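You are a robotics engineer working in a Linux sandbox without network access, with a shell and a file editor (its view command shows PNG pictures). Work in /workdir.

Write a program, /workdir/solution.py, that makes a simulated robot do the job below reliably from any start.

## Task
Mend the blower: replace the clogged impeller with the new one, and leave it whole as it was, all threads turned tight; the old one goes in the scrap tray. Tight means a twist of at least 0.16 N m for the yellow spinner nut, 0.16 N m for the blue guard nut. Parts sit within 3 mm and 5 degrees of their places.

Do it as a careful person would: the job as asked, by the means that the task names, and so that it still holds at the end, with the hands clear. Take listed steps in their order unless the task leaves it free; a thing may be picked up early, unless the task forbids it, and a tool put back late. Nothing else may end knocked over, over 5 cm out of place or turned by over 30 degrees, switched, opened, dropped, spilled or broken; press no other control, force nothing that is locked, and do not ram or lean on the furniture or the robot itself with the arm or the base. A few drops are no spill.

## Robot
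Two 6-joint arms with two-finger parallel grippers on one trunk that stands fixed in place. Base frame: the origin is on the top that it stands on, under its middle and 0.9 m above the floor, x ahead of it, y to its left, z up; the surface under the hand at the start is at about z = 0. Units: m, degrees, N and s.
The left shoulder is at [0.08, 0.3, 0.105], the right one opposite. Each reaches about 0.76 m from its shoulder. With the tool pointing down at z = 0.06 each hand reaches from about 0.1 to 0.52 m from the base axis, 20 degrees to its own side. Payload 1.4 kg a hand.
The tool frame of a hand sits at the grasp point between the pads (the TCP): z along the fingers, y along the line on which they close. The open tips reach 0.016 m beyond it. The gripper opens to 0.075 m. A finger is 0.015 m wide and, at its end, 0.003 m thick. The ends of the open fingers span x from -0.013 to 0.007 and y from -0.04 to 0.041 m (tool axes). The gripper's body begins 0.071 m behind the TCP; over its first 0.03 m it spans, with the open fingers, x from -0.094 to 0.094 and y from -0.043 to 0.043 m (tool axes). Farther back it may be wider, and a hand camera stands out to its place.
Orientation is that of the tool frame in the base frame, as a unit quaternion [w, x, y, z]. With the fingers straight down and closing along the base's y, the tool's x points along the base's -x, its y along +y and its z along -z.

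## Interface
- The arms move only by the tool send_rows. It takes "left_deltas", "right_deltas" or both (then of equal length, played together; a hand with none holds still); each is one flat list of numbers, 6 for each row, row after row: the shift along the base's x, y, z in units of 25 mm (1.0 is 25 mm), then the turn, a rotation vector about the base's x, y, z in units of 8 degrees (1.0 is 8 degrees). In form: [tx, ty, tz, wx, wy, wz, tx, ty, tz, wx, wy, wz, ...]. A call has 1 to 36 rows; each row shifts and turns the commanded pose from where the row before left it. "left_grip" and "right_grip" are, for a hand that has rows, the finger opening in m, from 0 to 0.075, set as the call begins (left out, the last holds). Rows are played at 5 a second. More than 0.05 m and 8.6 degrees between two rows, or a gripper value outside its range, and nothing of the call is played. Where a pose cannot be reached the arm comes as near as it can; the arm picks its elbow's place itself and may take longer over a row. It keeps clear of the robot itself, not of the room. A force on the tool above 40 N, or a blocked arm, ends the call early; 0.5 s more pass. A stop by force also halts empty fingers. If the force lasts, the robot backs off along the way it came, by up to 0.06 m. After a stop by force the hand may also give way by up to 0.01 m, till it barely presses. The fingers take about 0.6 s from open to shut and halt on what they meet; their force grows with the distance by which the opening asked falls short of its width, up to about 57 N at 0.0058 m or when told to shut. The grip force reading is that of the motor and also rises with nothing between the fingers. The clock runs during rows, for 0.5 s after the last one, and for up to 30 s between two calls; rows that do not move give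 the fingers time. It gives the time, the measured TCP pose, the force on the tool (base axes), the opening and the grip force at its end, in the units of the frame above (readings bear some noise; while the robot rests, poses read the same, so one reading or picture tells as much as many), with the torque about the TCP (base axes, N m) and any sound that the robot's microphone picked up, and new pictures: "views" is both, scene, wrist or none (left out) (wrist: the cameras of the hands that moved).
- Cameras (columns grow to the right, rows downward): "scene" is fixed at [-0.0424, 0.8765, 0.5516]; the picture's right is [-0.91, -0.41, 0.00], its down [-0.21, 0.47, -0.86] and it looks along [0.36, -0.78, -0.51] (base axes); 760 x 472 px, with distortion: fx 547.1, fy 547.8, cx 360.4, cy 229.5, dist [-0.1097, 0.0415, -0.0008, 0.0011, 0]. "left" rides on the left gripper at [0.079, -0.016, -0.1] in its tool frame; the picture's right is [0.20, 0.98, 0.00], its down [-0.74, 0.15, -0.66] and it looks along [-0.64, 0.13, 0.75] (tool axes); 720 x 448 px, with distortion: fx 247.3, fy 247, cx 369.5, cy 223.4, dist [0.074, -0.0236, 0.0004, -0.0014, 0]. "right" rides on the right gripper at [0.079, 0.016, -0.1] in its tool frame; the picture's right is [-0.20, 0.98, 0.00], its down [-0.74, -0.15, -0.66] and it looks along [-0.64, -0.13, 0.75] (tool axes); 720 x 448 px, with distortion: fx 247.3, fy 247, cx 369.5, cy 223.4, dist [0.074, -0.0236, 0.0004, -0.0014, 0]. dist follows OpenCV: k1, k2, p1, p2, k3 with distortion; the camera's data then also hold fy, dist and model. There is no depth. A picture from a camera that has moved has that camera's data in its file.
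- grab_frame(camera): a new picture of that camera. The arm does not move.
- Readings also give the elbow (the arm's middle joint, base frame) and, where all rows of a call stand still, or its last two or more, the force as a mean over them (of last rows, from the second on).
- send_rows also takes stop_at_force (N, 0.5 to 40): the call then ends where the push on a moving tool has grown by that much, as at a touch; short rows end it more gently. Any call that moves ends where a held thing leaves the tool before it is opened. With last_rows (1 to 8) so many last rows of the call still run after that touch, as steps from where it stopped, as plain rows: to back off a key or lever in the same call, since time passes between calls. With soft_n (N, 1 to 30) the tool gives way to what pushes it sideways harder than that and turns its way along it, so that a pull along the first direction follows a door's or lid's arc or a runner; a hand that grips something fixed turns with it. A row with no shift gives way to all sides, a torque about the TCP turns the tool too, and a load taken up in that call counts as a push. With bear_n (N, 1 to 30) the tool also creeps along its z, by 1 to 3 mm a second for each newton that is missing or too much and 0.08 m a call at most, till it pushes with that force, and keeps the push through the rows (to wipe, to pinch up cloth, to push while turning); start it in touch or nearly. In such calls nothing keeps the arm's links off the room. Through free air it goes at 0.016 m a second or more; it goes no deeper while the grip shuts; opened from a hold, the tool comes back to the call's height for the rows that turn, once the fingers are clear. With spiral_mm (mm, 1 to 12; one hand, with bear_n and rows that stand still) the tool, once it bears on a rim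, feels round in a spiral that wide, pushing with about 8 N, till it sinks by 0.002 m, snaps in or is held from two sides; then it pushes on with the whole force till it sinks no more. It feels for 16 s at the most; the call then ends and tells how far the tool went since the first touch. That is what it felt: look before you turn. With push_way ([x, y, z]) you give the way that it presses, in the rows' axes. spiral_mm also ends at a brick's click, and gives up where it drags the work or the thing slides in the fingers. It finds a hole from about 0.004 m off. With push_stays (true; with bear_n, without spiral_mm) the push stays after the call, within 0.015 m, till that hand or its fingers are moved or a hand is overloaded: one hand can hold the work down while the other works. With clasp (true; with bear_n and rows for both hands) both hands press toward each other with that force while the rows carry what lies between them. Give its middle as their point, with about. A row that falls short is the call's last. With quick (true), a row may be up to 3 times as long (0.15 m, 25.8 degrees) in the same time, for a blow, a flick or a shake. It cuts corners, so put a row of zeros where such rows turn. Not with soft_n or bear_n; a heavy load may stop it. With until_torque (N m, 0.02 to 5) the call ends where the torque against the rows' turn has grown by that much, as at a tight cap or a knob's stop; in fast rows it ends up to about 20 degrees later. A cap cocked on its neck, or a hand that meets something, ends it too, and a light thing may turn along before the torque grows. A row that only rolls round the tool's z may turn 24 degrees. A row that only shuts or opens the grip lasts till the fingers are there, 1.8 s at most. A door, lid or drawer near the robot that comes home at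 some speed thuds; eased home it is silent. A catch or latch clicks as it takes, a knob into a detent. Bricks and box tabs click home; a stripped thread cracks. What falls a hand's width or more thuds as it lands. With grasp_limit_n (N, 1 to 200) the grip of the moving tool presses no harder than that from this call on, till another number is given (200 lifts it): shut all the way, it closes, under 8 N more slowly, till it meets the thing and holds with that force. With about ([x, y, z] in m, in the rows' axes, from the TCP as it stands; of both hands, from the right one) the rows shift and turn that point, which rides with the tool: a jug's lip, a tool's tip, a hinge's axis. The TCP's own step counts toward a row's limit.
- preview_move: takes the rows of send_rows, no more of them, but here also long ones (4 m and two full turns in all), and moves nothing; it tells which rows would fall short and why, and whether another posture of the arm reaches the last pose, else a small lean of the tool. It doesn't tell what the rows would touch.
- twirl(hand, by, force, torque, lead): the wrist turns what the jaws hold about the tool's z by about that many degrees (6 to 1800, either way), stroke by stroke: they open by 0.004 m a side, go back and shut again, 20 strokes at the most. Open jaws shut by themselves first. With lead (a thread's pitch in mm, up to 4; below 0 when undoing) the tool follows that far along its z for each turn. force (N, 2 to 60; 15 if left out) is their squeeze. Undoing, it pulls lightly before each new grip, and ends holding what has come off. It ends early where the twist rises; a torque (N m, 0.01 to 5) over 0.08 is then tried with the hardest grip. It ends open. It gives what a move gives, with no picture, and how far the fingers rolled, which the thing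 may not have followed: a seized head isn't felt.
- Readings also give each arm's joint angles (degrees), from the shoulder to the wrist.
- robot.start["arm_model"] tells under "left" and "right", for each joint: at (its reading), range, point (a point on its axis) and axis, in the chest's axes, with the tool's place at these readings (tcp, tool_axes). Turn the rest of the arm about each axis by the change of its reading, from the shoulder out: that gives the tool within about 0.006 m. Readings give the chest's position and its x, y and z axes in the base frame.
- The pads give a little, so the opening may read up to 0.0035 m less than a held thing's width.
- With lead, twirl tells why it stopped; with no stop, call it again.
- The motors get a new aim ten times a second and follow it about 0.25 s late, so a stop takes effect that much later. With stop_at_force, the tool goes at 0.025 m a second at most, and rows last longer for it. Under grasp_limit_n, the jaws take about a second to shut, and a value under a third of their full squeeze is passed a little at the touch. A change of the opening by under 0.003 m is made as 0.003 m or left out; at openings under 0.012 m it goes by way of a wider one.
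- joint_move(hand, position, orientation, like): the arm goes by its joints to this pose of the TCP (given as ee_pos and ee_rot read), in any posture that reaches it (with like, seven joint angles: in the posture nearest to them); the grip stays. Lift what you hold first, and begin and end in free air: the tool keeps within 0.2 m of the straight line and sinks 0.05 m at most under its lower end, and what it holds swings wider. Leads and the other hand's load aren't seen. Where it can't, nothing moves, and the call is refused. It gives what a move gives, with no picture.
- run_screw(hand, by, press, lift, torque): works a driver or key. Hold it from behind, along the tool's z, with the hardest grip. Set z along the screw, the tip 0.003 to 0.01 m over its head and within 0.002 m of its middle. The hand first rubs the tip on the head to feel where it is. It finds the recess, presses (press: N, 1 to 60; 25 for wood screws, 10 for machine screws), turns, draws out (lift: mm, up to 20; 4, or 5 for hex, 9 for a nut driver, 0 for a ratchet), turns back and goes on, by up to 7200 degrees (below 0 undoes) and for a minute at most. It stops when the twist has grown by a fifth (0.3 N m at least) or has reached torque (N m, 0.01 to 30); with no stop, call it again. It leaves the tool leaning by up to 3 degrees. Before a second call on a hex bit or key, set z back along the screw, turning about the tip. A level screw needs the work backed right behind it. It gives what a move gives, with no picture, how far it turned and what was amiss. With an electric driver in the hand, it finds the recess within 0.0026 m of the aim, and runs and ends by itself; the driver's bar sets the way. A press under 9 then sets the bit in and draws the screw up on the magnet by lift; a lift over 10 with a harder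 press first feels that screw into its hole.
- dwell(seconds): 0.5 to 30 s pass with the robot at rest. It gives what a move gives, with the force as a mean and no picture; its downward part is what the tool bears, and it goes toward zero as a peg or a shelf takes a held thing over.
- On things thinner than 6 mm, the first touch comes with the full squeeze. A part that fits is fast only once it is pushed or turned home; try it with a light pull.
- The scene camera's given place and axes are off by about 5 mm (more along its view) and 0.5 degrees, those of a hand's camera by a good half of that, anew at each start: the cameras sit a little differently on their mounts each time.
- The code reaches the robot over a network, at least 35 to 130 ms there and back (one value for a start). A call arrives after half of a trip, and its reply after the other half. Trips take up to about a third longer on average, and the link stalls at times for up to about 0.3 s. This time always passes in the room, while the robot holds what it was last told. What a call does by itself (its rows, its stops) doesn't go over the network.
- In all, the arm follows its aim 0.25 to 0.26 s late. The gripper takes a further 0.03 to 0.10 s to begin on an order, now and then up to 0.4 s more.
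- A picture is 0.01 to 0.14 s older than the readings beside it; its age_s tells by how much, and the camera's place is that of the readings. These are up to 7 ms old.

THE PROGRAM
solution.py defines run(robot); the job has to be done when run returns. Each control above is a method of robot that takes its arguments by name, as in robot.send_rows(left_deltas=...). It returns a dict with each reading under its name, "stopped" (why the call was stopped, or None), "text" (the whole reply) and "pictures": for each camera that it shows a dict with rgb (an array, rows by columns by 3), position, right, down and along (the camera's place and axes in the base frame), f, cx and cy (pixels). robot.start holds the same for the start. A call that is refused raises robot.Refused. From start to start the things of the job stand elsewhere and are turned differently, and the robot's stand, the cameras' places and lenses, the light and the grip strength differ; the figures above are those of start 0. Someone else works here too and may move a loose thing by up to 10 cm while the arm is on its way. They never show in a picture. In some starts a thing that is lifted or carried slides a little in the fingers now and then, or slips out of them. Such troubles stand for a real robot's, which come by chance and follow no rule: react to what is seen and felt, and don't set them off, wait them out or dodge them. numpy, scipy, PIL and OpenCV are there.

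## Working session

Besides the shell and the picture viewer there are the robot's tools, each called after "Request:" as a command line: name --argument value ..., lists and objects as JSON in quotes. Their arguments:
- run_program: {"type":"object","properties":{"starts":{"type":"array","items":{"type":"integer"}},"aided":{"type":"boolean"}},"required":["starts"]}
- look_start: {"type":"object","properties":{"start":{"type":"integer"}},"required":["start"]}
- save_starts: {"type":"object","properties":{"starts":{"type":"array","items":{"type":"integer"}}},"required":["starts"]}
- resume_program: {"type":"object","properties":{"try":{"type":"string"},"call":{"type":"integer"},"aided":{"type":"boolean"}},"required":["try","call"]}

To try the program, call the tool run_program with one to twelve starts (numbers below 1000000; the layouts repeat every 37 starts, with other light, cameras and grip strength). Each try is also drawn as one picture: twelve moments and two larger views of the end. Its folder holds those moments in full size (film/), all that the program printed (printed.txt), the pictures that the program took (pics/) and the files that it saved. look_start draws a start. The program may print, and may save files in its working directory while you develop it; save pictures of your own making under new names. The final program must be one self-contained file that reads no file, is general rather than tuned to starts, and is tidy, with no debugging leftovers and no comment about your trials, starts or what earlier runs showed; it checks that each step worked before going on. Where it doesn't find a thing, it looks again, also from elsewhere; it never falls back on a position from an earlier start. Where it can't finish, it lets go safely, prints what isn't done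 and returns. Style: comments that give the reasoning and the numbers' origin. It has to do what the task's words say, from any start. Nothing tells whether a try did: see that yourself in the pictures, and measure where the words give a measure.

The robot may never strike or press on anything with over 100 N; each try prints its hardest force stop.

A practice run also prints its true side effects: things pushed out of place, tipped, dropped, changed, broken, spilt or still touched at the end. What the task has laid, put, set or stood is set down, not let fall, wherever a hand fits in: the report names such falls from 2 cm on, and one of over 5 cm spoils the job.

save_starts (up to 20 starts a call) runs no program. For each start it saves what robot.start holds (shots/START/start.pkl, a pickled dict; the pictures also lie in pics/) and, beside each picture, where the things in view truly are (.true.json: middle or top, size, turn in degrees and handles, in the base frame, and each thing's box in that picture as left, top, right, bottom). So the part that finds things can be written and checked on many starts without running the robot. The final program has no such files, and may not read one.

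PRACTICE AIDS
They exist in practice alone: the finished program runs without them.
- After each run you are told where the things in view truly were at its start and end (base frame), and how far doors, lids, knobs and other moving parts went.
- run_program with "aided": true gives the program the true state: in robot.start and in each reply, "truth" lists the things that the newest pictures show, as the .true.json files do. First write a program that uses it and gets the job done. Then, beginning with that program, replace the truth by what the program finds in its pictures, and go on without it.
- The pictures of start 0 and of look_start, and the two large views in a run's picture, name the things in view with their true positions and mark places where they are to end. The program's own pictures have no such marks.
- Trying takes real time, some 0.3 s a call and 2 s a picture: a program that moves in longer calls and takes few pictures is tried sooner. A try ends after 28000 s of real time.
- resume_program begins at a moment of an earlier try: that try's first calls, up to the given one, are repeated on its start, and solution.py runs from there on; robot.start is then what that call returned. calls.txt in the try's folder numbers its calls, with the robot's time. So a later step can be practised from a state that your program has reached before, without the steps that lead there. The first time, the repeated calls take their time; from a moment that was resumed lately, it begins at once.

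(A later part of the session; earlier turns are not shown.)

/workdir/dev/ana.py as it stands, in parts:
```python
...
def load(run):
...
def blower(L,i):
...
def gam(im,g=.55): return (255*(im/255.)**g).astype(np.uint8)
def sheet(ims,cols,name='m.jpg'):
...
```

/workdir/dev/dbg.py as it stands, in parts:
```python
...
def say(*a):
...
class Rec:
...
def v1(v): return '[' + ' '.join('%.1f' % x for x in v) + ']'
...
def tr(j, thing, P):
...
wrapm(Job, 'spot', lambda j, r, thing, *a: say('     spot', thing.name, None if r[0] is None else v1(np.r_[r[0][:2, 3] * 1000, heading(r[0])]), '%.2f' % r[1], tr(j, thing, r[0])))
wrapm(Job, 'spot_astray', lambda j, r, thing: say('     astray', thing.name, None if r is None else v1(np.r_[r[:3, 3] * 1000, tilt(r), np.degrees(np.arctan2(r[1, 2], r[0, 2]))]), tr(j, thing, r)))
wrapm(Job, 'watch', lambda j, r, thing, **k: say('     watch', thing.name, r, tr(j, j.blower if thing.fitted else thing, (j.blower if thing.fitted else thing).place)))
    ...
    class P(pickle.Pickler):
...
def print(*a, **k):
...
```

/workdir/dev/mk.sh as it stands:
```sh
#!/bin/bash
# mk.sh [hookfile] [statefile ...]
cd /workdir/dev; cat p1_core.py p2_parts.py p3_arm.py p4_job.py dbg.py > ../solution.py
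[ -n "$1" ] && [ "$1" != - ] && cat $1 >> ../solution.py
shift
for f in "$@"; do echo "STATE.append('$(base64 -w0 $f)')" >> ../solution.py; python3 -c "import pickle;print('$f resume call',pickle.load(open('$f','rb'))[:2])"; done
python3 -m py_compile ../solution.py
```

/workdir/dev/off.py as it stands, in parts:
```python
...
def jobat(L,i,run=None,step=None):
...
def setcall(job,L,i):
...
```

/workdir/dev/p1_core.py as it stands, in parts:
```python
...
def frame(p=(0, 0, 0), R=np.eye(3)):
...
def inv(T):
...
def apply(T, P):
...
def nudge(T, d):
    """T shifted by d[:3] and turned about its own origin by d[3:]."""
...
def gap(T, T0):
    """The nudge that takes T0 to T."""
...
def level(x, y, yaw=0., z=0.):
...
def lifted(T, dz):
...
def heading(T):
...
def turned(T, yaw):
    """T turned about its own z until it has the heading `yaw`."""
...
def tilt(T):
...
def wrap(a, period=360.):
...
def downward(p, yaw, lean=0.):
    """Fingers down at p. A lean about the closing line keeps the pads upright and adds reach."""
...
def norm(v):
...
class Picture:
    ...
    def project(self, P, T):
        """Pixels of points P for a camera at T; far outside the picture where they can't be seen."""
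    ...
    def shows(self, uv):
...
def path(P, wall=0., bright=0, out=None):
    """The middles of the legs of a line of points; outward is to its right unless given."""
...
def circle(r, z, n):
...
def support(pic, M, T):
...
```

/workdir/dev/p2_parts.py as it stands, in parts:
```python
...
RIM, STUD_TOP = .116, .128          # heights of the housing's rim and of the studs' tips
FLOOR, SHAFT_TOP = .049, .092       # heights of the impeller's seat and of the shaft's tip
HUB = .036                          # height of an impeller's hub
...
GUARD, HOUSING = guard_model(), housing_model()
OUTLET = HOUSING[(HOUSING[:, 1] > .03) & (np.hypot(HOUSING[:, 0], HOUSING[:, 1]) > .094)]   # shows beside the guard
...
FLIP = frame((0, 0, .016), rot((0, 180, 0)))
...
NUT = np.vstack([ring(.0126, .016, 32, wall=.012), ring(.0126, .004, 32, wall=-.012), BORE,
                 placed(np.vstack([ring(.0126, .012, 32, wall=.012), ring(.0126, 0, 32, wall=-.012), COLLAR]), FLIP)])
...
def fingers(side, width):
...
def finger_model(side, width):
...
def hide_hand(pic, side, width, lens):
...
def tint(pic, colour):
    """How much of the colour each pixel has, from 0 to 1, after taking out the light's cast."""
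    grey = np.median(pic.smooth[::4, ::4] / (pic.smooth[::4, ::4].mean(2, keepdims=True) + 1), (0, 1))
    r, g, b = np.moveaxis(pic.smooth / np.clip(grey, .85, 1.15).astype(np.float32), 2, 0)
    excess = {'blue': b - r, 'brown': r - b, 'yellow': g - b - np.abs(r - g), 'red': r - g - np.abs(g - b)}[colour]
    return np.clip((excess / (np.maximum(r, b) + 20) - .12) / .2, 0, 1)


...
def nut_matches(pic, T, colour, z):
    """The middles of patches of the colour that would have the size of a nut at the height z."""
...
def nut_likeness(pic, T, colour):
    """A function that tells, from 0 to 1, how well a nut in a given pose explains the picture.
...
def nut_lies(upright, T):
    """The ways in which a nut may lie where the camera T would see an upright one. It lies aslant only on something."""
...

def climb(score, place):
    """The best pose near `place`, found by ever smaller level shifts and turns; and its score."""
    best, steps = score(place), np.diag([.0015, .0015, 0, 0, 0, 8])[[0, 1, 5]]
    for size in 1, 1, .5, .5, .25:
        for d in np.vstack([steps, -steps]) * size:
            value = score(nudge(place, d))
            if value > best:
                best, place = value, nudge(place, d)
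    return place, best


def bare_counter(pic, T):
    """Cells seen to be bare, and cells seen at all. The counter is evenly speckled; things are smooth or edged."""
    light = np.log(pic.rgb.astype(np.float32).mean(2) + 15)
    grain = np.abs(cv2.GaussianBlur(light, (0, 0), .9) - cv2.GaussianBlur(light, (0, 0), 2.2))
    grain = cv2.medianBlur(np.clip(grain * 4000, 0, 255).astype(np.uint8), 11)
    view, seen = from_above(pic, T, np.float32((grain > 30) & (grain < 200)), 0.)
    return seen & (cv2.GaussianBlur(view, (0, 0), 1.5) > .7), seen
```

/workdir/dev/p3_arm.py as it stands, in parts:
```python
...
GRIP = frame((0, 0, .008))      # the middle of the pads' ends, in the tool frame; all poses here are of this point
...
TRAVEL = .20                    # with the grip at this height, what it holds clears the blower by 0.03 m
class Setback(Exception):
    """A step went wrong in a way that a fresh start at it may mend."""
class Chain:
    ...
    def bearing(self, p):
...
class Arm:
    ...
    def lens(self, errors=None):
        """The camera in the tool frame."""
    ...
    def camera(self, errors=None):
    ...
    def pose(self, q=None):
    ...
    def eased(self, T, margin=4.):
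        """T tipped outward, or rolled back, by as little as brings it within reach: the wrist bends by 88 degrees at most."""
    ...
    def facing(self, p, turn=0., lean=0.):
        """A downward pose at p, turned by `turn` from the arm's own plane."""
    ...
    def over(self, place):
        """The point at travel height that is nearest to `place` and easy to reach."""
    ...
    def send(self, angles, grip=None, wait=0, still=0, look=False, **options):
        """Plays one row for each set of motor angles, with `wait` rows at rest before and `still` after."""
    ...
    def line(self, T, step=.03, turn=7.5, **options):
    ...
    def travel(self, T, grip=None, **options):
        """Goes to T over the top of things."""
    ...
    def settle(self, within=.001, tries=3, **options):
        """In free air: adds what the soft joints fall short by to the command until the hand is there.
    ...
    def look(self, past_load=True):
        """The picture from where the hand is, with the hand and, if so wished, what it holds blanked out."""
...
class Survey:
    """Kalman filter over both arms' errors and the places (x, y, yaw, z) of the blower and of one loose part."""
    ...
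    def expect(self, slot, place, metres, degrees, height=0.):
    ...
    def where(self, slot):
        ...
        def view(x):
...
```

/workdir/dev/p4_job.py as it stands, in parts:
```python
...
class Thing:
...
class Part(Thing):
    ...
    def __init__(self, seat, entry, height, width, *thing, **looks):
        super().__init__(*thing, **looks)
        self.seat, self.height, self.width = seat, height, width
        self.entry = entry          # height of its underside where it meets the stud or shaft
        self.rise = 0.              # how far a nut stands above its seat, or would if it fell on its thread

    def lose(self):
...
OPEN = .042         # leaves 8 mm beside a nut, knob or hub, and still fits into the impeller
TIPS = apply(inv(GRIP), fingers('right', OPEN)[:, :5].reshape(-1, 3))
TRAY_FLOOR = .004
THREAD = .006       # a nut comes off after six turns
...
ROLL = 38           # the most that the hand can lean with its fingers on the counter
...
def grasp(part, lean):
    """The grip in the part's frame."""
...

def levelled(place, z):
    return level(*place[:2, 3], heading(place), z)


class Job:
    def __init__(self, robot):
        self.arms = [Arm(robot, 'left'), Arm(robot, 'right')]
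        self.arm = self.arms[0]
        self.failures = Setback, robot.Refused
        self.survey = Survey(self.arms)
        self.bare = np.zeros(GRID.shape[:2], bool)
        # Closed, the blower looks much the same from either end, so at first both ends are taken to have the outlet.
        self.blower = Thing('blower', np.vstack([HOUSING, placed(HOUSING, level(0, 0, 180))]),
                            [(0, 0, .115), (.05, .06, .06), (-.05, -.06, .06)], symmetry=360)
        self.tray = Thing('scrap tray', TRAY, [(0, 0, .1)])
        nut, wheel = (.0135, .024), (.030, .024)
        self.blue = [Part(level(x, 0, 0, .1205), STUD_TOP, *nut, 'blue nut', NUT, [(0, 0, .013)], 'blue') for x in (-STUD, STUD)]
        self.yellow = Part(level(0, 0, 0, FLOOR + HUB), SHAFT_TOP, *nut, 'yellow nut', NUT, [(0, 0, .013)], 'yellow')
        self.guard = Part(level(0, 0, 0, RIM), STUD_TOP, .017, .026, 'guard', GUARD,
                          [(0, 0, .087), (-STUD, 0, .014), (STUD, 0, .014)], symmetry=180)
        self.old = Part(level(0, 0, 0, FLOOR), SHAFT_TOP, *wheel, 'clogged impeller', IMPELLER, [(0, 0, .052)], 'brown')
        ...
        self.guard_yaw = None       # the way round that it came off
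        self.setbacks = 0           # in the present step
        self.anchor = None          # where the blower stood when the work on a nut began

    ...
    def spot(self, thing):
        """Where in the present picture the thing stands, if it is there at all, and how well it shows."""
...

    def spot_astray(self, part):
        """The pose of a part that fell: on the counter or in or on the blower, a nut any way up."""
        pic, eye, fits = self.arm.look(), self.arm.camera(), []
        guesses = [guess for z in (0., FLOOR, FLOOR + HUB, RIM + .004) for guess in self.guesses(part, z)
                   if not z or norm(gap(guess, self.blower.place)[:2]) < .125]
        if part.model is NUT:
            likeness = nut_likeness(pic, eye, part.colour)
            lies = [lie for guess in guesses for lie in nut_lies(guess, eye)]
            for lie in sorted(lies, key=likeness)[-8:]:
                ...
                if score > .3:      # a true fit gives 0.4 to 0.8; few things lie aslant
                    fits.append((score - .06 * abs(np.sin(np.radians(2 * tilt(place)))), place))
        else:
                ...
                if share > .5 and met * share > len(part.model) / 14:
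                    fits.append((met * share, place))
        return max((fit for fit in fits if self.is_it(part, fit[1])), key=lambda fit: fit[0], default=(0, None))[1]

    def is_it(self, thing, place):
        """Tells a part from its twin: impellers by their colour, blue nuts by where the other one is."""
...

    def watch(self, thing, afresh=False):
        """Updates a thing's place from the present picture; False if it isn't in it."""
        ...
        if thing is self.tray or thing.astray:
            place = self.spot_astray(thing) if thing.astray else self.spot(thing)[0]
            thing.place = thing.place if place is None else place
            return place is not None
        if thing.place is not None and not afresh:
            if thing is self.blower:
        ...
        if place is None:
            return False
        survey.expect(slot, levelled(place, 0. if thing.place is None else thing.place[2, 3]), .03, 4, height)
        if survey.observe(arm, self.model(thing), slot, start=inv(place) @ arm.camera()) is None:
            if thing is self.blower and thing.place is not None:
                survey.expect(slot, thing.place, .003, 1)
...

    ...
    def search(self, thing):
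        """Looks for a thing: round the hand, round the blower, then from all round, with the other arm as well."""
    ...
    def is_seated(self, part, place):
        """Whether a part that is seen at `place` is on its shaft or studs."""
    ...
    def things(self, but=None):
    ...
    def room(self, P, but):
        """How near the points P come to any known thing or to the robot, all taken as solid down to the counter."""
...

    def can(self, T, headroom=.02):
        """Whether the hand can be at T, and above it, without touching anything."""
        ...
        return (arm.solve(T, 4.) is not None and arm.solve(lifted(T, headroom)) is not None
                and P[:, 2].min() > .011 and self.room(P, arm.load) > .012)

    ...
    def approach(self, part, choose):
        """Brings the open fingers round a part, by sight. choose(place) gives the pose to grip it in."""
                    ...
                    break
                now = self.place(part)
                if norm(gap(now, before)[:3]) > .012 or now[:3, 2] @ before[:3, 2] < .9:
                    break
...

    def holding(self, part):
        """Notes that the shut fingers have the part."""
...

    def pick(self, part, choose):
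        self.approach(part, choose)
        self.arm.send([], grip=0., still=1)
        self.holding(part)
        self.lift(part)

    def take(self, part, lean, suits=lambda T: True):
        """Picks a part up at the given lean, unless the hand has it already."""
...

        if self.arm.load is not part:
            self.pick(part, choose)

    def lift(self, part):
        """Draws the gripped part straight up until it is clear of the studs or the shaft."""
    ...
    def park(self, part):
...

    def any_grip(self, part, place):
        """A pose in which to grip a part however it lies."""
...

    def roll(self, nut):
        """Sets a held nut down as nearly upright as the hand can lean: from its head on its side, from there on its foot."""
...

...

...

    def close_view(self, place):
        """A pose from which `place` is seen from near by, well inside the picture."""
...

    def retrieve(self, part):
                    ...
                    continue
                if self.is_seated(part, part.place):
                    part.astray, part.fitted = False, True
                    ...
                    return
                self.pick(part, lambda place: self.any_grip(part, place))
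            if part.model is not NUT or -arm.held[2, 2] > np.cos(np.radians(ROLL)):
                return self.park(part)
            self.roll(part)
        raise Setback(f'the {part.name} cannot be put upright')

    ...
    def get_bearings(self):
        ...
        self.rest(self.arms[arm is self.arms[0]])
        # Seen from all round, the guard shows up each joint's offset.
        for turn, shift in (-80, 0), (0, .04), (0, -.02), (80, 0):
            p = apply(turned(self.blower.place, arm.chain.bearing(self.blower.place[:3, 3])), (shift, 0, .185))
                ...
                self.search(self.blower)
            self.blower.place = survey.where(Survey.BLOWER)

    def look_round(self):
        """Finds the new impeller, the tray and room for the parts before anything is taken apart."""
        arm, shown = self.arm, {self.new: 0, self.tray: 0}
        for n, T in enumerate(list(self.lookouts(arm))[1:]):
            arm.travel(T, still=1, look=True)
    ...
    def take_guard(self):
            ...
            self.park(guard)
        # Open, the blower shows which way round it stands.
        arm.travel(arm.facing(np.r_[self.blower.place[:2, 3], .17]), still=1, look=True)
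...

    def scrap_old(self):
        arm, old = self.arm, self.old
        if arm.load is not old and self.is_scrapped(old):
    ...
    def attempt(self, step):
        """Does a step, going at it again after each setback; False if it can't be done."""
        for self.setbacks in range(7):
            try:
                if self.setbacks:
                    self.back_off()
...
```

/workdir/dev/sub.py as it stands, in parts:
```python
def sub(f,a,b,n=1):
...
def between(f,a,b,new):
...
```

View /workdir/dev/m.jpg

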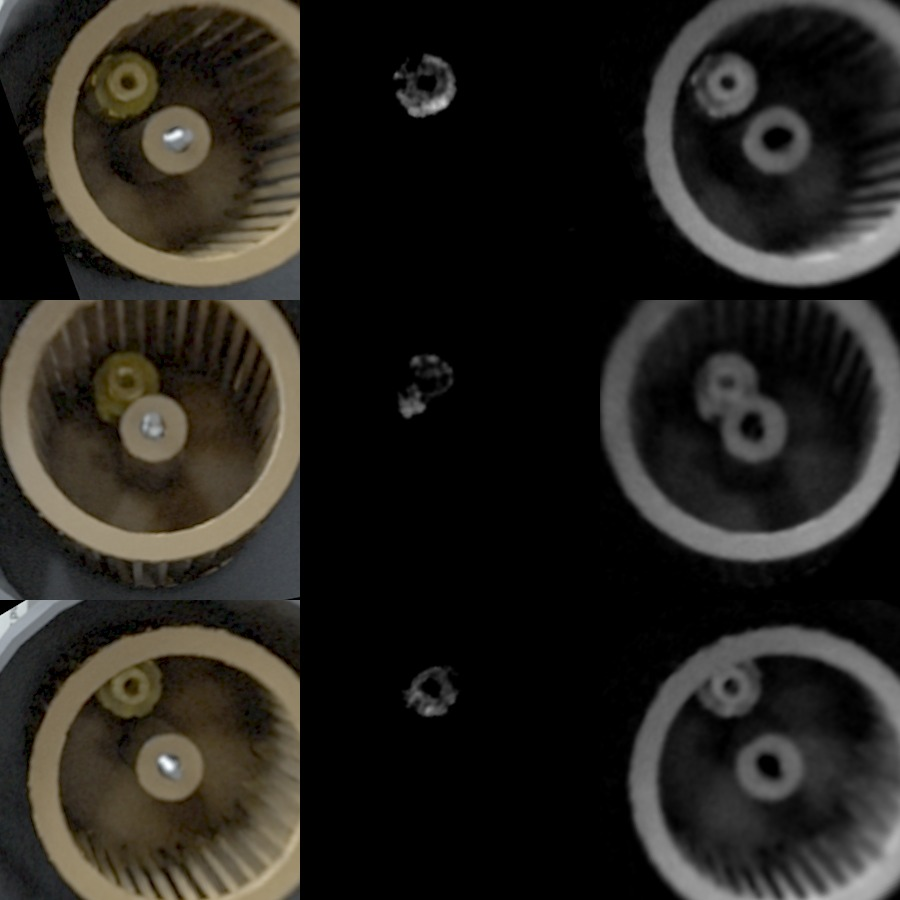

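```bash
cd /workdir/dev; mkdir -p bak2; cp p?_*.py dbg.py bak2/; cat sub.py; cat > e.py <<'E'
from sub import *
f='p2_parts.py'
sub(f,"""    return np.clip((excess / (np.maximum(r, b) + 20) - .12) / .2, 0, 1)
""","""    if colour == 'yellow':      # it has to stand out from the brown impeller, even in the dark inside it
        return np.clip((excess / (np.maximum(r, b) + 6) - .16) / .14, 0, 1)
    return np.clip((excess / (np.maximum(r, b) + 20) - .12) / .2, 0, 1)
""")
between(f,"def climb(","def bare_counter(",'''def climb(score, place, normal=(0, 0, 1), sizes=(1, 1, .5, .5, .25)):
    """The best pose near `place`, found by ever smaller turns about the upright and shifts across `normal`; and its score."""
    best, steps = score(place), np.diag([0, 0, 0, 0, 0, 8.])[3:]
    steps[:2, :3] = .0015 * np.linalg.svd([normal])[2][1:]
    for size in sizes:
        for d in np.vstack([steps, -steps]) * size:
            value = score(nudge(place, d))
            if value > best:
                best, place = value, nudge(place, d)
    return place, best


''')
f='p4_job.py'
sub(f,"""        self.entry = entry ""","""        self.tried = []             # grips that have failed since it fell
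        self.entry = entry """)
sub(f,"""TIPS = apply(inv(GRIP), fingers('right', OPEN)[:, :5].reshape(-1, 3))
""","")
sub(f,"""def levelled(place, z):""","""def pointing(nut):
    \"\"\"The heading of the axis of a nut that lies on its side.\"\"\"
    return np.degrees(np.arctan2(nut[1, 2], nut[0, 2]))


def levelled(place, z):""")
between(f,"        # Closed, the blower looks much","        self.tray = Thing","""        self.blower = Thing('blower', HOUSING, [(0, 0, .115), (.05, .06, .06)], symmetry=360)
""")
sub(f,"""        self.setbacks = 0           # in the present step
""","")
sub(f,"""        for self.setbacks in range(7):
            try:
                if self.setbacks:""","""        for setbacks in range(7):
            try:
                if setbacks:""")
between(f,"    def spot_astray(","        if part.model is NUT:\n            likeness",'''    def spot_astray(self, part):
        """The pose of a part that fell, a nut any way up, and how well it shows."""
        pic, eye, fits = self.arm.look(), self.arm.camera(), []
        # Counter, housing's floor, hub and top, each with the span of its distances from the shaft.
        floors = (0., .07, np.inf), (FLOOR, 0, .085), (FLOOR + HUB, 0, .04), (RIM + .004, 0, .125)
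        guesses = [guess for z, near, far in floors for guess in self.guesses(part, z)
                   if near <= norm(gap(guess, self.blower.place)[:2]) < far]
''')
sub(f,"fits.append((score - .06 * abs(np.sin(np.radians(2 * tilt(place)))), place))","fits.append((place, score - .06 * abs(np.sin(np.radians(2 * tilt(place))))))")
sub(f,"fits.append((met * share, place))","fits.append((place, met * share))")
sub(f,"""        return max((fit for fit in fits if self.is_it(part, fit[1])), key=lambda fit: fit[0], default=(0, None))[1]
""","""        return max((fit for fit in fits if self.is_it(part, fit[0])), key=lambda fit: fit[1], default=(None, 0))

    def follow(self, part):
        \"\"\"Corrects the place of a fallen part as the hand closes in; False if it is no longer there.

        A leaning hand sees a nut at a flat angle, which tells little of its distance or of how it lies.
        So the nut is only shifted across the line of sight, and only if it is in plain view.
        \"\"\"
        if part.model is not NUT:
            return self.watch(part)
        eye = self.arm.camera()
        likeness = nut_likeness(self.arm.look(), eye, part.colour)
        place, score = climb(likeness, part.place, part.place[:3, 3] - eye[:3, 3], (2, 2, 2, 1, 1, .5, .5, .25))
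        part.place = place if score > .35 else part.place
        return score > .1
""")
sub(f,"    def watch(self, thing, afresh=False):","    def watch(self, thing):")
sub(f,"place = self.spot_astray(thing) if thing.astray else self.spot(thing)[0]","place, _ = self.spot_astray(thing) if thing.astray else self.spot(thing)")
sub(f,"        if thing.place is not None and not afresh:","        if thing.place is not None:")
sub(f,"""            return False
        survey.expect(slot, levelled(place""","""            return False
        if thing is self.blower and thing.place is not None:        # one view may not tell its ends apart
            place = turned(place, heading(thing.place) + wrap(heading(place) - heading(thing.place), 180))
        survey.expect(slot, levelled(place""")
sub(f,"def can(self, T, headroom=.02):","def can(self, T, headroom=.02, clearance=.012):")
sub(f,"self.room(P, arm.load) > .012)","self.room(P, arm.load) > clearance)")
sub(f,"""                now = self.place(part)
                if norm(gap(now, before)[:3]) > .012 or now[:3, 2] @ before[:3, 2] < .9:""","""                now = self.place(part)
                if norm(gap(now, before)[:3]) > .012:""")
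sub(f,"""    def pick(self, part, choose):
        self.approach(part, choose)
        self.arm.send([], grip=0., still=1)
        self.holding(part)
        self.lift(part)

""","")
sub(f,"""            self.pick(part, choose)
""","""            self.approach(part, choose)
            self.arm.send([], grip=0., still=1)
            self.holding(part)
            self.lift(part)
""")
between(f,"    def any_grip(","    def roll(",'''    def any_grip(self, part):
        """A pose and an opening with which to grip a part however it lies, and however near to other things."""
        arm, place, grips = self.arm, part.place, []
        ahead, upright = arm.chain.bearing(place[:3, 3]), tilt(place) < 45
        on_side = 45 <= tilt(place) <= 135
        middle = apply(place, (0, 0, .01))
        middle[2] = apply(place, NUT[:, :3])[:, 2].min() + .0125        # leaning fingertips reach 0.011 m below the grip
        for yaw in np.arange(0, 360, 15) + (pointing(place) if on_side else ahead):
            for lean in np.linspace(-ROLL, ROLL, 9):
                T = turned(place, yaw) @ grasp(part, lean) if upright else downward(middle, yaw, lean)
                # Best are fingers along its axis, as they have the least way to turn it upright, then a handy
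                # yaw and a steep view. A nut on its side can be turned up only if it is gripped across its wheel.
                cost = tilt(inv(place) @ T @ FLIP) + .1 * abs(wrap(yaw - ahead)) + (.1 * lean if not upright else abs(lean - 5))
                askew = abs(wrap(yaw - pointing(place), 180)) * on_side
                cost += 2 * askew if askew < 20 else 150 - askew
                grips.append((cost + 60 * sum(norm(gap(T, tried)[3:]) < 25 for tried in part.tried), T))
        grips.sort(key=lambda grip: grip[0])
        for opening, clearance, shifts in (OPEN, .003, [0]), (.034, .001, [0, -.004, .004]):
            tips = apply(inv(GRIP), finger_model(arm.side, opening)[:, :3])
            for T in (T @ level(shift, 0) for _, T in grips for shift in shifts):
                if self.room(apply(T, tips), part) > clearance and self.can(T, .02, 4 * clearance):
                    return T, opening
        raise Setback(f'there is no way to grip the {part.name}')

    def pick_up(self, part):
        """Grips a part that fell, unless it has gone. It may lie next to anything, so the hand stops at a touch."""
        arm = self.arm
        T, opening = self.any_grip(part)
        part.tried.append(T)
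        arm.travel(arm.eased(lifted(T, .06)), grip=opening, still=1, look=True)
        for height, lower in (.06, .022), (.022, 0.):
            before = part.place
            if not self.follow(part) or norm(gap(part.place, before)[:3]) > .02:
                part.place = None
                return
            T = frame(gap(part.place, before)[:3]) @ T
            arm.line(arm.eased(lifted(T, height), 0.))
            arm.settle(tries=1)
            arm.line(arm.eased(lifted(T, lower), 0.), step=.006, stop_at_force=12, still=1, look=bool(lower))
            if arm.pose()[2, 3] > T[2, 3] + lower + .006:
                raise Setback(f'the fingers met something on the way to the {part.name}')
        arm.send([], grip=0., still=1)
        if 45 <= tilt(part.place) <= 135:       # the pads have turned it square to themselves, by its faces if they are close
            askew = wrap(pointing(part.place) - heading(arm.pose()) + 90 * (arm.width < .02), 180)
            part.place = nudge(part.place @ level(0, 0, 0, .01), [0, 0, 0, 0, 0, -askew]) @ level(0, 0, 0, -.01)
        self.holding(part)
        part.tried = []
        self.lift(part)

''')
between(f,"    def close_view(","                if self.is_seated(part, part.place):",'''    def inspect(self, part):
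        """Looks at a fallen part from near by, and from other sides as well unless it is seen clearly."""
        arm, place, best = self.arm, part.place, (None, 0)
        for turn in 0, 80, -80:
            for height in .08, .12, TRAVEL:
                T = arm.facing(np.r_[arm.over(place)[:2], min(place[2, 3] + height, TRAVEL + .02)], turn)
                x, y, z = apply(inv(T @ inv(GRIP) @ arm.lens()), place[:3, 3])
                if abs(x) < z and -.7 * z < y < .1 * z and self.can(T, 0.):       # lower in the picture come the fingers
                    break
            arm.travel(T, grip=OPEN, still=1, look=True)
            if place[2, 3] > FLOOR / 2:
                self.watch(self.blower)
            best = max(best, self.spot_astray(part), key=lambda fit: fit[1])
            if best[1] > .5:
                break
        part.place = best[0]

    def retrieve(self, part):
        """Finds a part that fell and puts it upright on a free place, unless it fell where it belongs."""
        arm = self.arm
        for _ in range(8):
            if arm.load is not part:
                if part.place is None:
                    self.search(part)
                self.inspect(part)
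                if part.place is None:
                    continue
''')
sub(f,"""                self.pick(part, lambda place: self.any_grip(part, place))
            if part.model is not NUT or -arm.held[2, 2] > np.cos(np.radians(ROLL)):
                return self.park(part)
            self.roll(part)
""","""                self.pick_up(part)
            if arm.load is part:
                if part.model is not NUT or tilt(arm.held @ FLIP) < ROLL - 5:
                    return self.park(part)
                self.roll(part)
""")
sub(f,"""        # Seen from all round, the guard shows up each joint's offset.
        for turn""","""        # Seen from all round, the guard shows up each joint's offset, and the outlet which end is which.
        ends = np.zeros(2)
        for turn""")
sub(f,"""            self.blower.place = survey.where(Survey.BLOWER)

""","""            self.blower.place = survey.where(Survey.BLOWER)
            ends += [support(arm.look(), OUTLET, inv(self.blower.place @ level(0, 0, a)) @ arm.camera()) for a in (0, 180)]
        survey.x[Survey.BLOWER[2]] += 180 * ends.argmax()
        self.blower.place = survey.where(Survey.BLOWER)

""")
between(f,"        # Open, the blower shows which way","\n    def scrap_old(","")
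f='dbg.py'
sub(f,"lambda j, r, thing: say('     astray', thing.name, None if r is None else v1(np.r_[r[:3, 3] * 1000, tilt(r), np.degrees(np.arctan2(r[1, 2], r[0, 2]))]), tr(j, thing, r)))",
 "lambda j, r, thing: say('     astray', thing.name, lie(r[0]), '%.2f' % r[1], tr(j, thing, r[0])))\ndef lie(r): return None if r is None else v1(np.r_[r[:3, 3] * 1000, tilt(r), pointing(r)])\nwrapm(Job, 'follow', lambda j, r, p: say('     astray follow', r, lie(p.place), tr(j, p, p.place)))")
E
python3 e.py; ./mk.sh -; grep -n "def take_guard" -A12 p4_job.py; cat nd2.py | head -40
```

```text
def sub(f,a,b,n=1):
    s=open(f).read(); assert s.count(a)>=1,(f,a); assert n==0 or s.count(a)==n,(f,a,s.count(a)); open(f,'w').write(s.replace(a,b))
def between(f,a,b,new):
    s=open(f).read(); i=s.index(a); j=s.index(b,i); open(f,'w').write(s[:i]+new+s[j:])
806:    def take_guard(self):
807-        arm, guard = self.arm, self.guard
808-        if guard.fitted:
809-            self.guard_yaw = heading(self.seat(guard))
810-            self.take(guard, next(self.leans(guard, (self.seat(guard), .025)), None))
811-        if arm.load is guard:
812-            self.park(guard)
813-
814-    def scrap_old(self):
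815-        arm, old = self.arm, self.old
816-        if arm.load is not old and self.is_scrapped(old):
817-            return
818-        if arm.load is not old:
from off import *
from multiprocessing import Pool
import time
cv2.setNumThreads(1)
D=pickle.load(open('nd.pkl','rb'))
cat=lambda d:(d['t']['name'][:1],int(round(d['t']['tilt']/15)*15),d['t']['centre'][2]>.03)
S=[]
for c in sorted(set(map(cat,D))):
    s=[d for d in D if cat(d)==c and d['d']<.3]; S+=s[::max(1,len(s)//24)]
def recolour(rgb):      # blue plastic made yellow
    f=rgb.astype(np.float32); r,g,b=np.moveaxis(f,2,0); w=np.clip(((b-r)/(b+20)-.05)/.25,0,1)[...,None]
    y=np.dstack([b*1.25,b*1.08,r*.7]); return np.clip(f*(1-w)+y*w,0,255).astype(np.uint8)
S+=[dict(d,fake=True) for d in S if d['t']['tilt']>10 and d['t']['name'][0]=='b']
class A: pass
if len(sys.argv)>1: exec(open(sys.argv[1]).read())
def one(d):
    data=dict(d['pic']); data['rgb']=cv2.imdecode(data['rgb'],1)
    if d.get('fake'): data['rgb']=recolour(data['rgb'])
    p=Picture(data); p.clear=np.unpackbits(d['clear']).reshape(p.clear.shape)
    job=Job.__new__(Job); a=job.arm=A(); a.look=lambda:p; a.camera=lambda:d['eye']
    c=np.array(d['t']['centre'])
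    part=Part(np.eye(4),0,0,0,'n',NUT,[(0,0,0)],'blue' if d['t']['name'][0]=='b' and not d.get('fake') else 'yellow')
    job.blower=A(); job.blower.place=level(*(c[:2] if c[2]>.03 else c[:2]+1))
    job.is_it=lambda t,P: norm(P[:2,3]-c[:2])<.06
    t=time.time(); P=job.spot_astray(part); t=time.time()-t
    if P is None: return None,t
    e=(apply(P,(0,0,.008))-c)*1000
    if d['t']['tilt']>80 and d['t']['tilt']<100: ang=np.degrees(np.arccos(P[:3,2]@[np.cos(np.radians(d['t']['yaw']+90)),np.sin(np.radians(d['t']['yaw']+90)),0]))
    else: ang=abs(tilt(P)-d['t']['tilt'])
    return np.r_[e,ang,100*SC[-1] if "SC" in globals() else 0],t
if __name__=='__main__':
    R=Pool(8).map(one,S)
    key=lambda d:cat(d)+(d.get('fake',False),)
    for c in sorted(set(map(key,S))):
        r=[(d,x[0]) for d,x in zip(S,R) if key(d)==c]; ok=np.array([x for _,x in r if x is not None and x[3]<20 and norm(x[:3])<12]).reshape(-1,5)
        print(c,len(r),'none',sum(x is None for _,x in r),'ok',len(ok),'mean',ok.mean(0) if len(ok) else '','sd',ok.std(0) if len(ok) else '',[(d['run'][1:3]+'_'+d['run'][-2:],d['i'],int(d['d']*100),None if x is None else int(x[3])) for d,x in r if x is None or x[3]>=20 or norm(x[:3])>=12][:4])
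    print('time',np.mean([x[1] for x in R]))
```

```bash
cd /workdir/dev; sed -i 's/P=job.spot_astray(part); t=/P,sc=job.spot_astray(part); t=/; s/100\*SC\[-1\] if "SC" in globals() else 0/100*sc/' nd2.py; timeout 500 python3 nd2.py | cut -c1-200; cat > t.py <<'E'
from off import *
import time
def show(P): return None if P is None else np.r_[apply(P,(0,0,.008))*1000,tilt(P),pointing(P)].round(1)
def fix(job):
    for p in job.parts: p.tried=[]
    job.blower.model,job.blower.footprint=HOUSING,job.blower.footprint[:2]
run='022_start20'; L=load(run); job=jobat(L,208,run,5); fix(job); y=job.yellow; y.lose()
for i in (208,209,210,211,212,213,214,215):
    setcall(job,L,i); P,s=job.spot_astray(y); print(i,show(P),round(s,2))
    if P is not None:
        y.place=P; t=time.time()
        try: T,o=job.any_grip(y); print('   grip',T[:3,3]*1000,heading(T),np.degrees(np.arccos(-T[2,2])),o,time.time()-t)
        except Setback as e: print('   ',e,time.time()-t)
        y.place=None
E
python3 t.py
```

```text
('b', 0, False, False) 26 none 1 ok 23 mean [-1.56  1.2   0.    0.   67.58] sd [2.67 2.5  0.   0.   5.59] [('14_t7', 188, 29, None), ('14_t7', 214, 25, 90), ('14_10', 434, 15, 0)]
('b', 0, True, False) 26 none 0 ok 26 mean [ 5.92 -1.82 -7.    0.   68.49] sd [1.89 2.37 0.   0.   4.36] []
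('b', 30, True, False) 5 none 0 ok 5 mean [ 2.49  3.3   0.36  1.   69.86] sd [1.3  0.18 0.   0.   6.71] []
('b', 30, True, True) 5 none 0 ok 5 mean [ 2.71  3.64  0.36  1.   67.55] sd [1.3  0.34 0.   0.   8.17] []
('b', 90, False, False) 37 none 0 ok 35 mean [-1.25 -0.91  1.    2.4  61.22] sd [1.61 2.18 0.   1.71 7.89] [('16_17', 190, 19, 178), ('16_17', 198, 16, 180)]
('b', 90, False, True) 37 none 0 ok 32 mean [-1.46 -1.11  1.    2.47 60.81] sd [1.81 2.07 0.   1.7  6.08] [('16_13', 117, 29, 171), ('16_17', 93, 19, 177), ('16_17', 96, 20, 178), ('16_17', 99, 18, 17
('b', 180, False, False) 5 none 0 ok 5 mean [-1.84 -1.44  0.    0.   56.85] sd [2.24 1.46 0.   0.   4.93] []
('b', 180, False, True) 5 none 0 ok 5 mean [-2.22 -1.47  0.    0.   46.27] sd [1.86 1.21 0.   0.   6.07] []
('b', 180, True, False) 24 none 0 ok 24 mean [ 3.52  2.86 -1.    0.75 52.29] sd [2.66 2.06 0.   0.43 4.09] []
('b', 180, True, True) 24 none 0 ok 24 mean [ 3.5   2.94 -1.    0.75 51.17] sd [2.67 2.01 0.   0.43 4.5 ] []
('y', 0, False, False) 22 none 0 ok 19 mean [-2.57  1.96  0.    0.   64.22] sd [1.41 2.77 0.   0.   6.03] [('14_10', 176, 19, 0), ('14_10', 251, 18, 0), ('14_10', 252, 15, 0)]
time 0.7210726848355046
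208 None 0
209 None 0
210 None 0
211 None 0
212 None 0
213 None 0
214 None 0
215 None 0
```

```bash
cd /workdir/dev; cat > t2.py <<'E'
from off import *
run='022_start20'; L=load(run); job=jobat(L,208,run,5); y=job.yellow; y.lose(); ims=[]
print(job.blower.place[:3,3])
for i in (208,212,213):
    setcall(job,L,i); p=job.arm.look(); T=job.arm.camera(); c=job.blower.place[:2,3]
    print(i,nut_matches(p,T,'yellow',FLOOR+.01))
    t=tint(p,'yellow'); u=p.project(np.r_[c,.064],T).astype(int); sl=np.s_[max(u[1]-75,0):max(u[1]-75,0)+150,u[0]-75:u[0]+75]
    ims+=[cv2.resize(gam(p.rgb[sl][...,::-1],.5),None,fx=2,fy=2),cv2.resize(np.uint8(np.dstack([t[sl]]*3)*255),None,fx=2,fy=2)]
    lk=nut_likeness(p,T,'yellow')
    for g in job.guesses(y,FLOOR):
        r=[climb(lk,l) for l in sorted(nut_lies(g,T),key=lk)[-4:]]; print([(P[:3,3].round(3),round(tilt(P)),round(s,2)) for P,s in r])
sheet(ims,6)
E
python3 t2.py
```

```text
[ 0.35 -0.12  0.  ]
208 [(np.float64(0.6387299839829389), np.float64(-0.4066429611213978), 0.0)]
[(array([ 0.63, -0.41,  0.05]), 35, np.float64(0.28)), (array([ 0.62, -0.41,  0.05]), 35, np.float64(0.28)), (array([ 0.64, -0.4 ,  0.07]), 145, np.float64(0.31)), (array([ 0.64, -0.41,  0.07]), 145, np.float64(0.36))]
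212 []
213 []
```

View /workdir/dev/m.jpg

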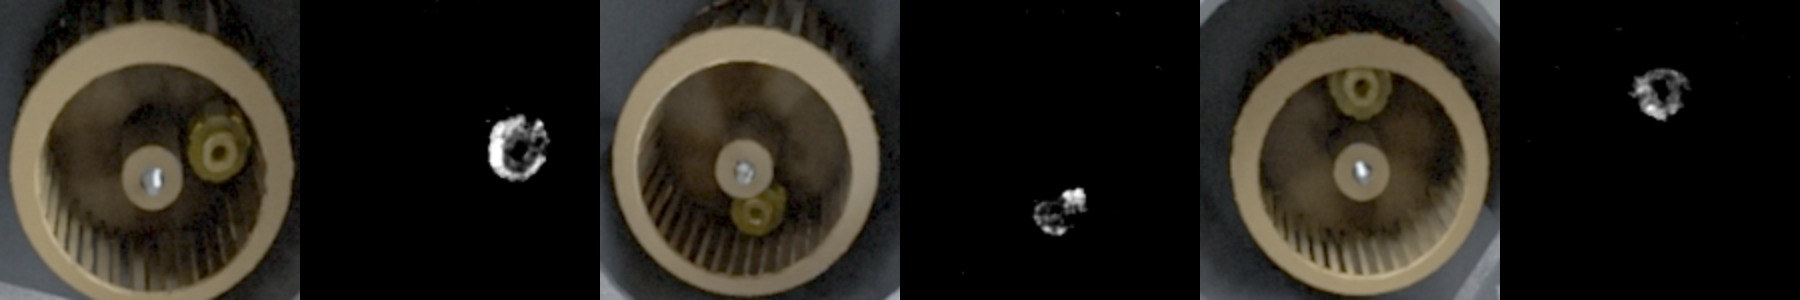

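```bash
cd /workdir/dev; cat > t2.py <<'E'
from off import *
run='022_start20'; L=load(run); job=jobat(L,208,run,5); ims=[]
for i in (208,212,213):
    setcall(job,L,i); p=job.arm.look(); T=job.arm.camera(); c=job.blower.place[:2,3]
    u=p.project(np.r_[c,.064],T).astype(int); sl=np.s_[max(u[1]-75,0):max(u[1]-75,0)+150,u[0]-75:u[0]+75]
    grey = np.median(p.smooth[::4, ::4] / (p.smooth[::4, ::4].mean(2, keepdims=True) + 1), (0, 1)); print(grey)
    r,g,b=np.moveaxis(p.smooth[sl]/np.clip(grey,.85,1.15),2,0)
    for f in ((g-b)/(r+6),(r-g)/(r+6)*2,(g-b)/(r+b+6),(g-1.5*b-.35*r)/(r+6)*2):
        ims.append(cv2.resize(cv2.applyColorMap(np.uint8(np.clip(f,0,1)*255),cv2.COLORMAP_JET),None,fx=2,fy=2))
sheet(ims,4)
E
python3 t2.py
```

```text
[0.93 0.99 1.05]
[0.92 0.99 1.05]
[0.92 0.99 1.06]
```

View /workdir/dev/m.jpg

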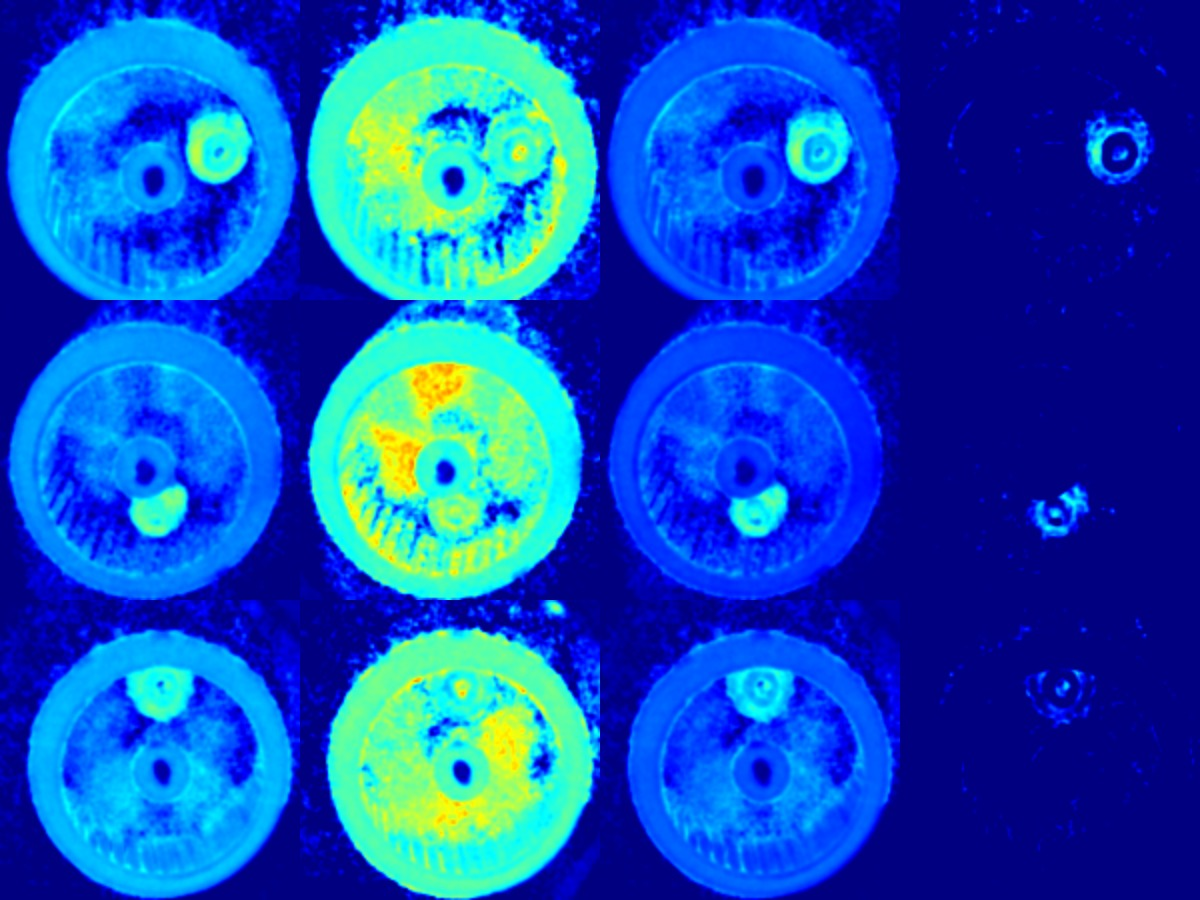

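```bash
cd /workdir/dev; cat > t2.py <<'E'
from off import *
from multiprocessing import Pool
def one(run):
    try: L=load(run)
    except Exception: return
    out=[]
    for i,r in enumerate(L):
        if 'fits' not in r or r['dbg']['load']: continue
        M,T,x,slot=r['fits'][-1]
        y=[t for t in r.get('truth',[]) if 'yellow' in t['name']]; g=[t for t in r.get('truth',[]) if 'inlet' in t['name']]; o=[t for t in r.get('truth',[]) if 'clogged' in t['name']]
        if T is None or slot[0]!=30 or not y or not o or y[0]['centre'][2]<.08 or o[0]['centre'][2]<.07 or (g and g[0]['centre'][2]>.1): continue
        p=pic(r); d=r['dbg']; hide_hand(p,d['side'],r[d['side']+'_gripper_width'],nudge(d['mount'],d['errors'][9:]))
        grey = np.median(p.smooth[::4, ::4] / (p.smooth[::4, ::4].mean(2, keepdims=True) + 1), (0, 1))
        R,G,B=np.moveaxis(p.smooth/np.clip(grey,.85,1.15),2,0); f=(G-B)/(R+B+6); f2=(R-G)/(R+B+6)
        def at(P,f=f):
            u=p.project(P,T); u=u[p.shows(u)].astype(int); return f[u[:,1],u[:,0]] if len(u) else np.array([np.nan])
        z=y[0]['centre'][2]+.008
        out.append([np.median(at(circle(.047,.101,60))),np.percentile(at(np.vstack([circle(q,.101,60) for q in (.03,.035,.04)])),90),np.median(at(circle(.008,z,30))),np.median(at(circle(.008,z,30),f2))])
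        if len(out)>=4: break
    return run,np.nanmedian(out,0) if out else None
runs=[os.path.basename(r) for r in sorted(glob.glob('/workdir/runs/0[12][23468]_start*'))]
for r in Pool(6).map(one,runs):
    if r and r[1] is not None: print(*r)
E
python3 t2.py
```

```text
012_start0 [0.21 0.28 0.56 0.17]
012_start23 [0.23 0.29 0.53 0.15]
012_start34 [0.23 0.28 0.58 0.16]
012_start4 [0.22 0.28 0.55 0.15]
014_start10 [0.23 0.27 0.57 0.15]
014_start12 [0.22 0.27 0.55 0.16]
014_start7 [0.2  0.26 0.51 0.17]
014_start8 [0.22 0.25 0.53 0.14]
018_start14 [0.2  0.23 0.59 0.18]
018_start25 [0.21 0.26 0.56 0.17]
022_start20 [0.22 0.26 0.52 0.15]
022_start21 [0.22 0.26 0.54 0.15]
```

```bash
cd /workdir/dev; cat > e.py <<'E'
from sub import *
f='p2_parts.py'
between(f,"    excess = {'blue'","    return np.clip((excess / (np.maximum(r, b) + 20)","""    if colour == 'yellow':      # the nut gives 0.55, or 0.4 in the dark inside the brown impeller, which gives 0.25
        return np.clip(((np.minimum(g, 2 * r - g) - b) / (r + b + 6) - .26) / .12, 0, 1)
    excess = {'blue': b - r, 'brown': r - b, 'red': r - g - np.abs(g - b)}[colour]
""")
f='p4_job.py'
sub(f,"""        floors = (0., .07, np.inf), (FLOOR""","""        floors = (0., .07, .7), (FLOOR""")
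E
python3 e.py; python3 t.py;  timeout 500 python3 nd2.py | grep -E "True\)|'y'" | cut -c1-200
```

```text
208 [347.  -90.9  57.  180.   -6. ] 0.55
    there is no way to grip the yellow nut 1.655958890914917
209 [348.1 -94.   62.   90.  120. ] 0.53
    there is no way to grip the yellow nut 1.6802222728729248
210 None 0
211 [346.9 -91.4  57.  180.   -6. ] 0.45
   grip [345.51 -87.63  61.5 ] -68.98841549327814 0.0 0.034 1.710963249206543
212 [347.2 -94.8  62.   90.  128. ] 0.53
   grip [347.58 -96.86  61.96] -67.00000000000001 0.0 0.034 0.5450518131256104
213 None 0
214 None 0
215 None 0
('b', 30, True, True) 5 none 0 ok 5 mean [ 2.7   3.42  0.36  1.   66.62] sd [1.3  0.27 0.   0.   7.9 ] []
('b', 90, False, True) 37 none 37 ok 0 mean  sd  [('16_13', 94, 23, None), ('16_13', 95, 29, None), ('16_13', 97, 20, None), ('16_13', 98, 28, None)]
('b', 180, False, True) 5 none 5 ok 0 mean  sd  [('16_17', 163, 26, None), ('16_17', 164, 29, None), ('16_17', 165, 20, None), ('16_17', 168, 19, None)]
('b', 180, True, True) 24 none 0 ok 24 mean [ 3.53  2.79 -1.    0.75 50.3 ] sd [2.65 2.08 0.   0.43 4.59] []
('y', 0, False, False) 22 none 22 ok 0 mean  sd  [('14_t7', 184, 19, None), ('14_t7', 248, 18, None), ('14_t7', 249, 15, None), ('14_t8', 185, 18, None)]
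```

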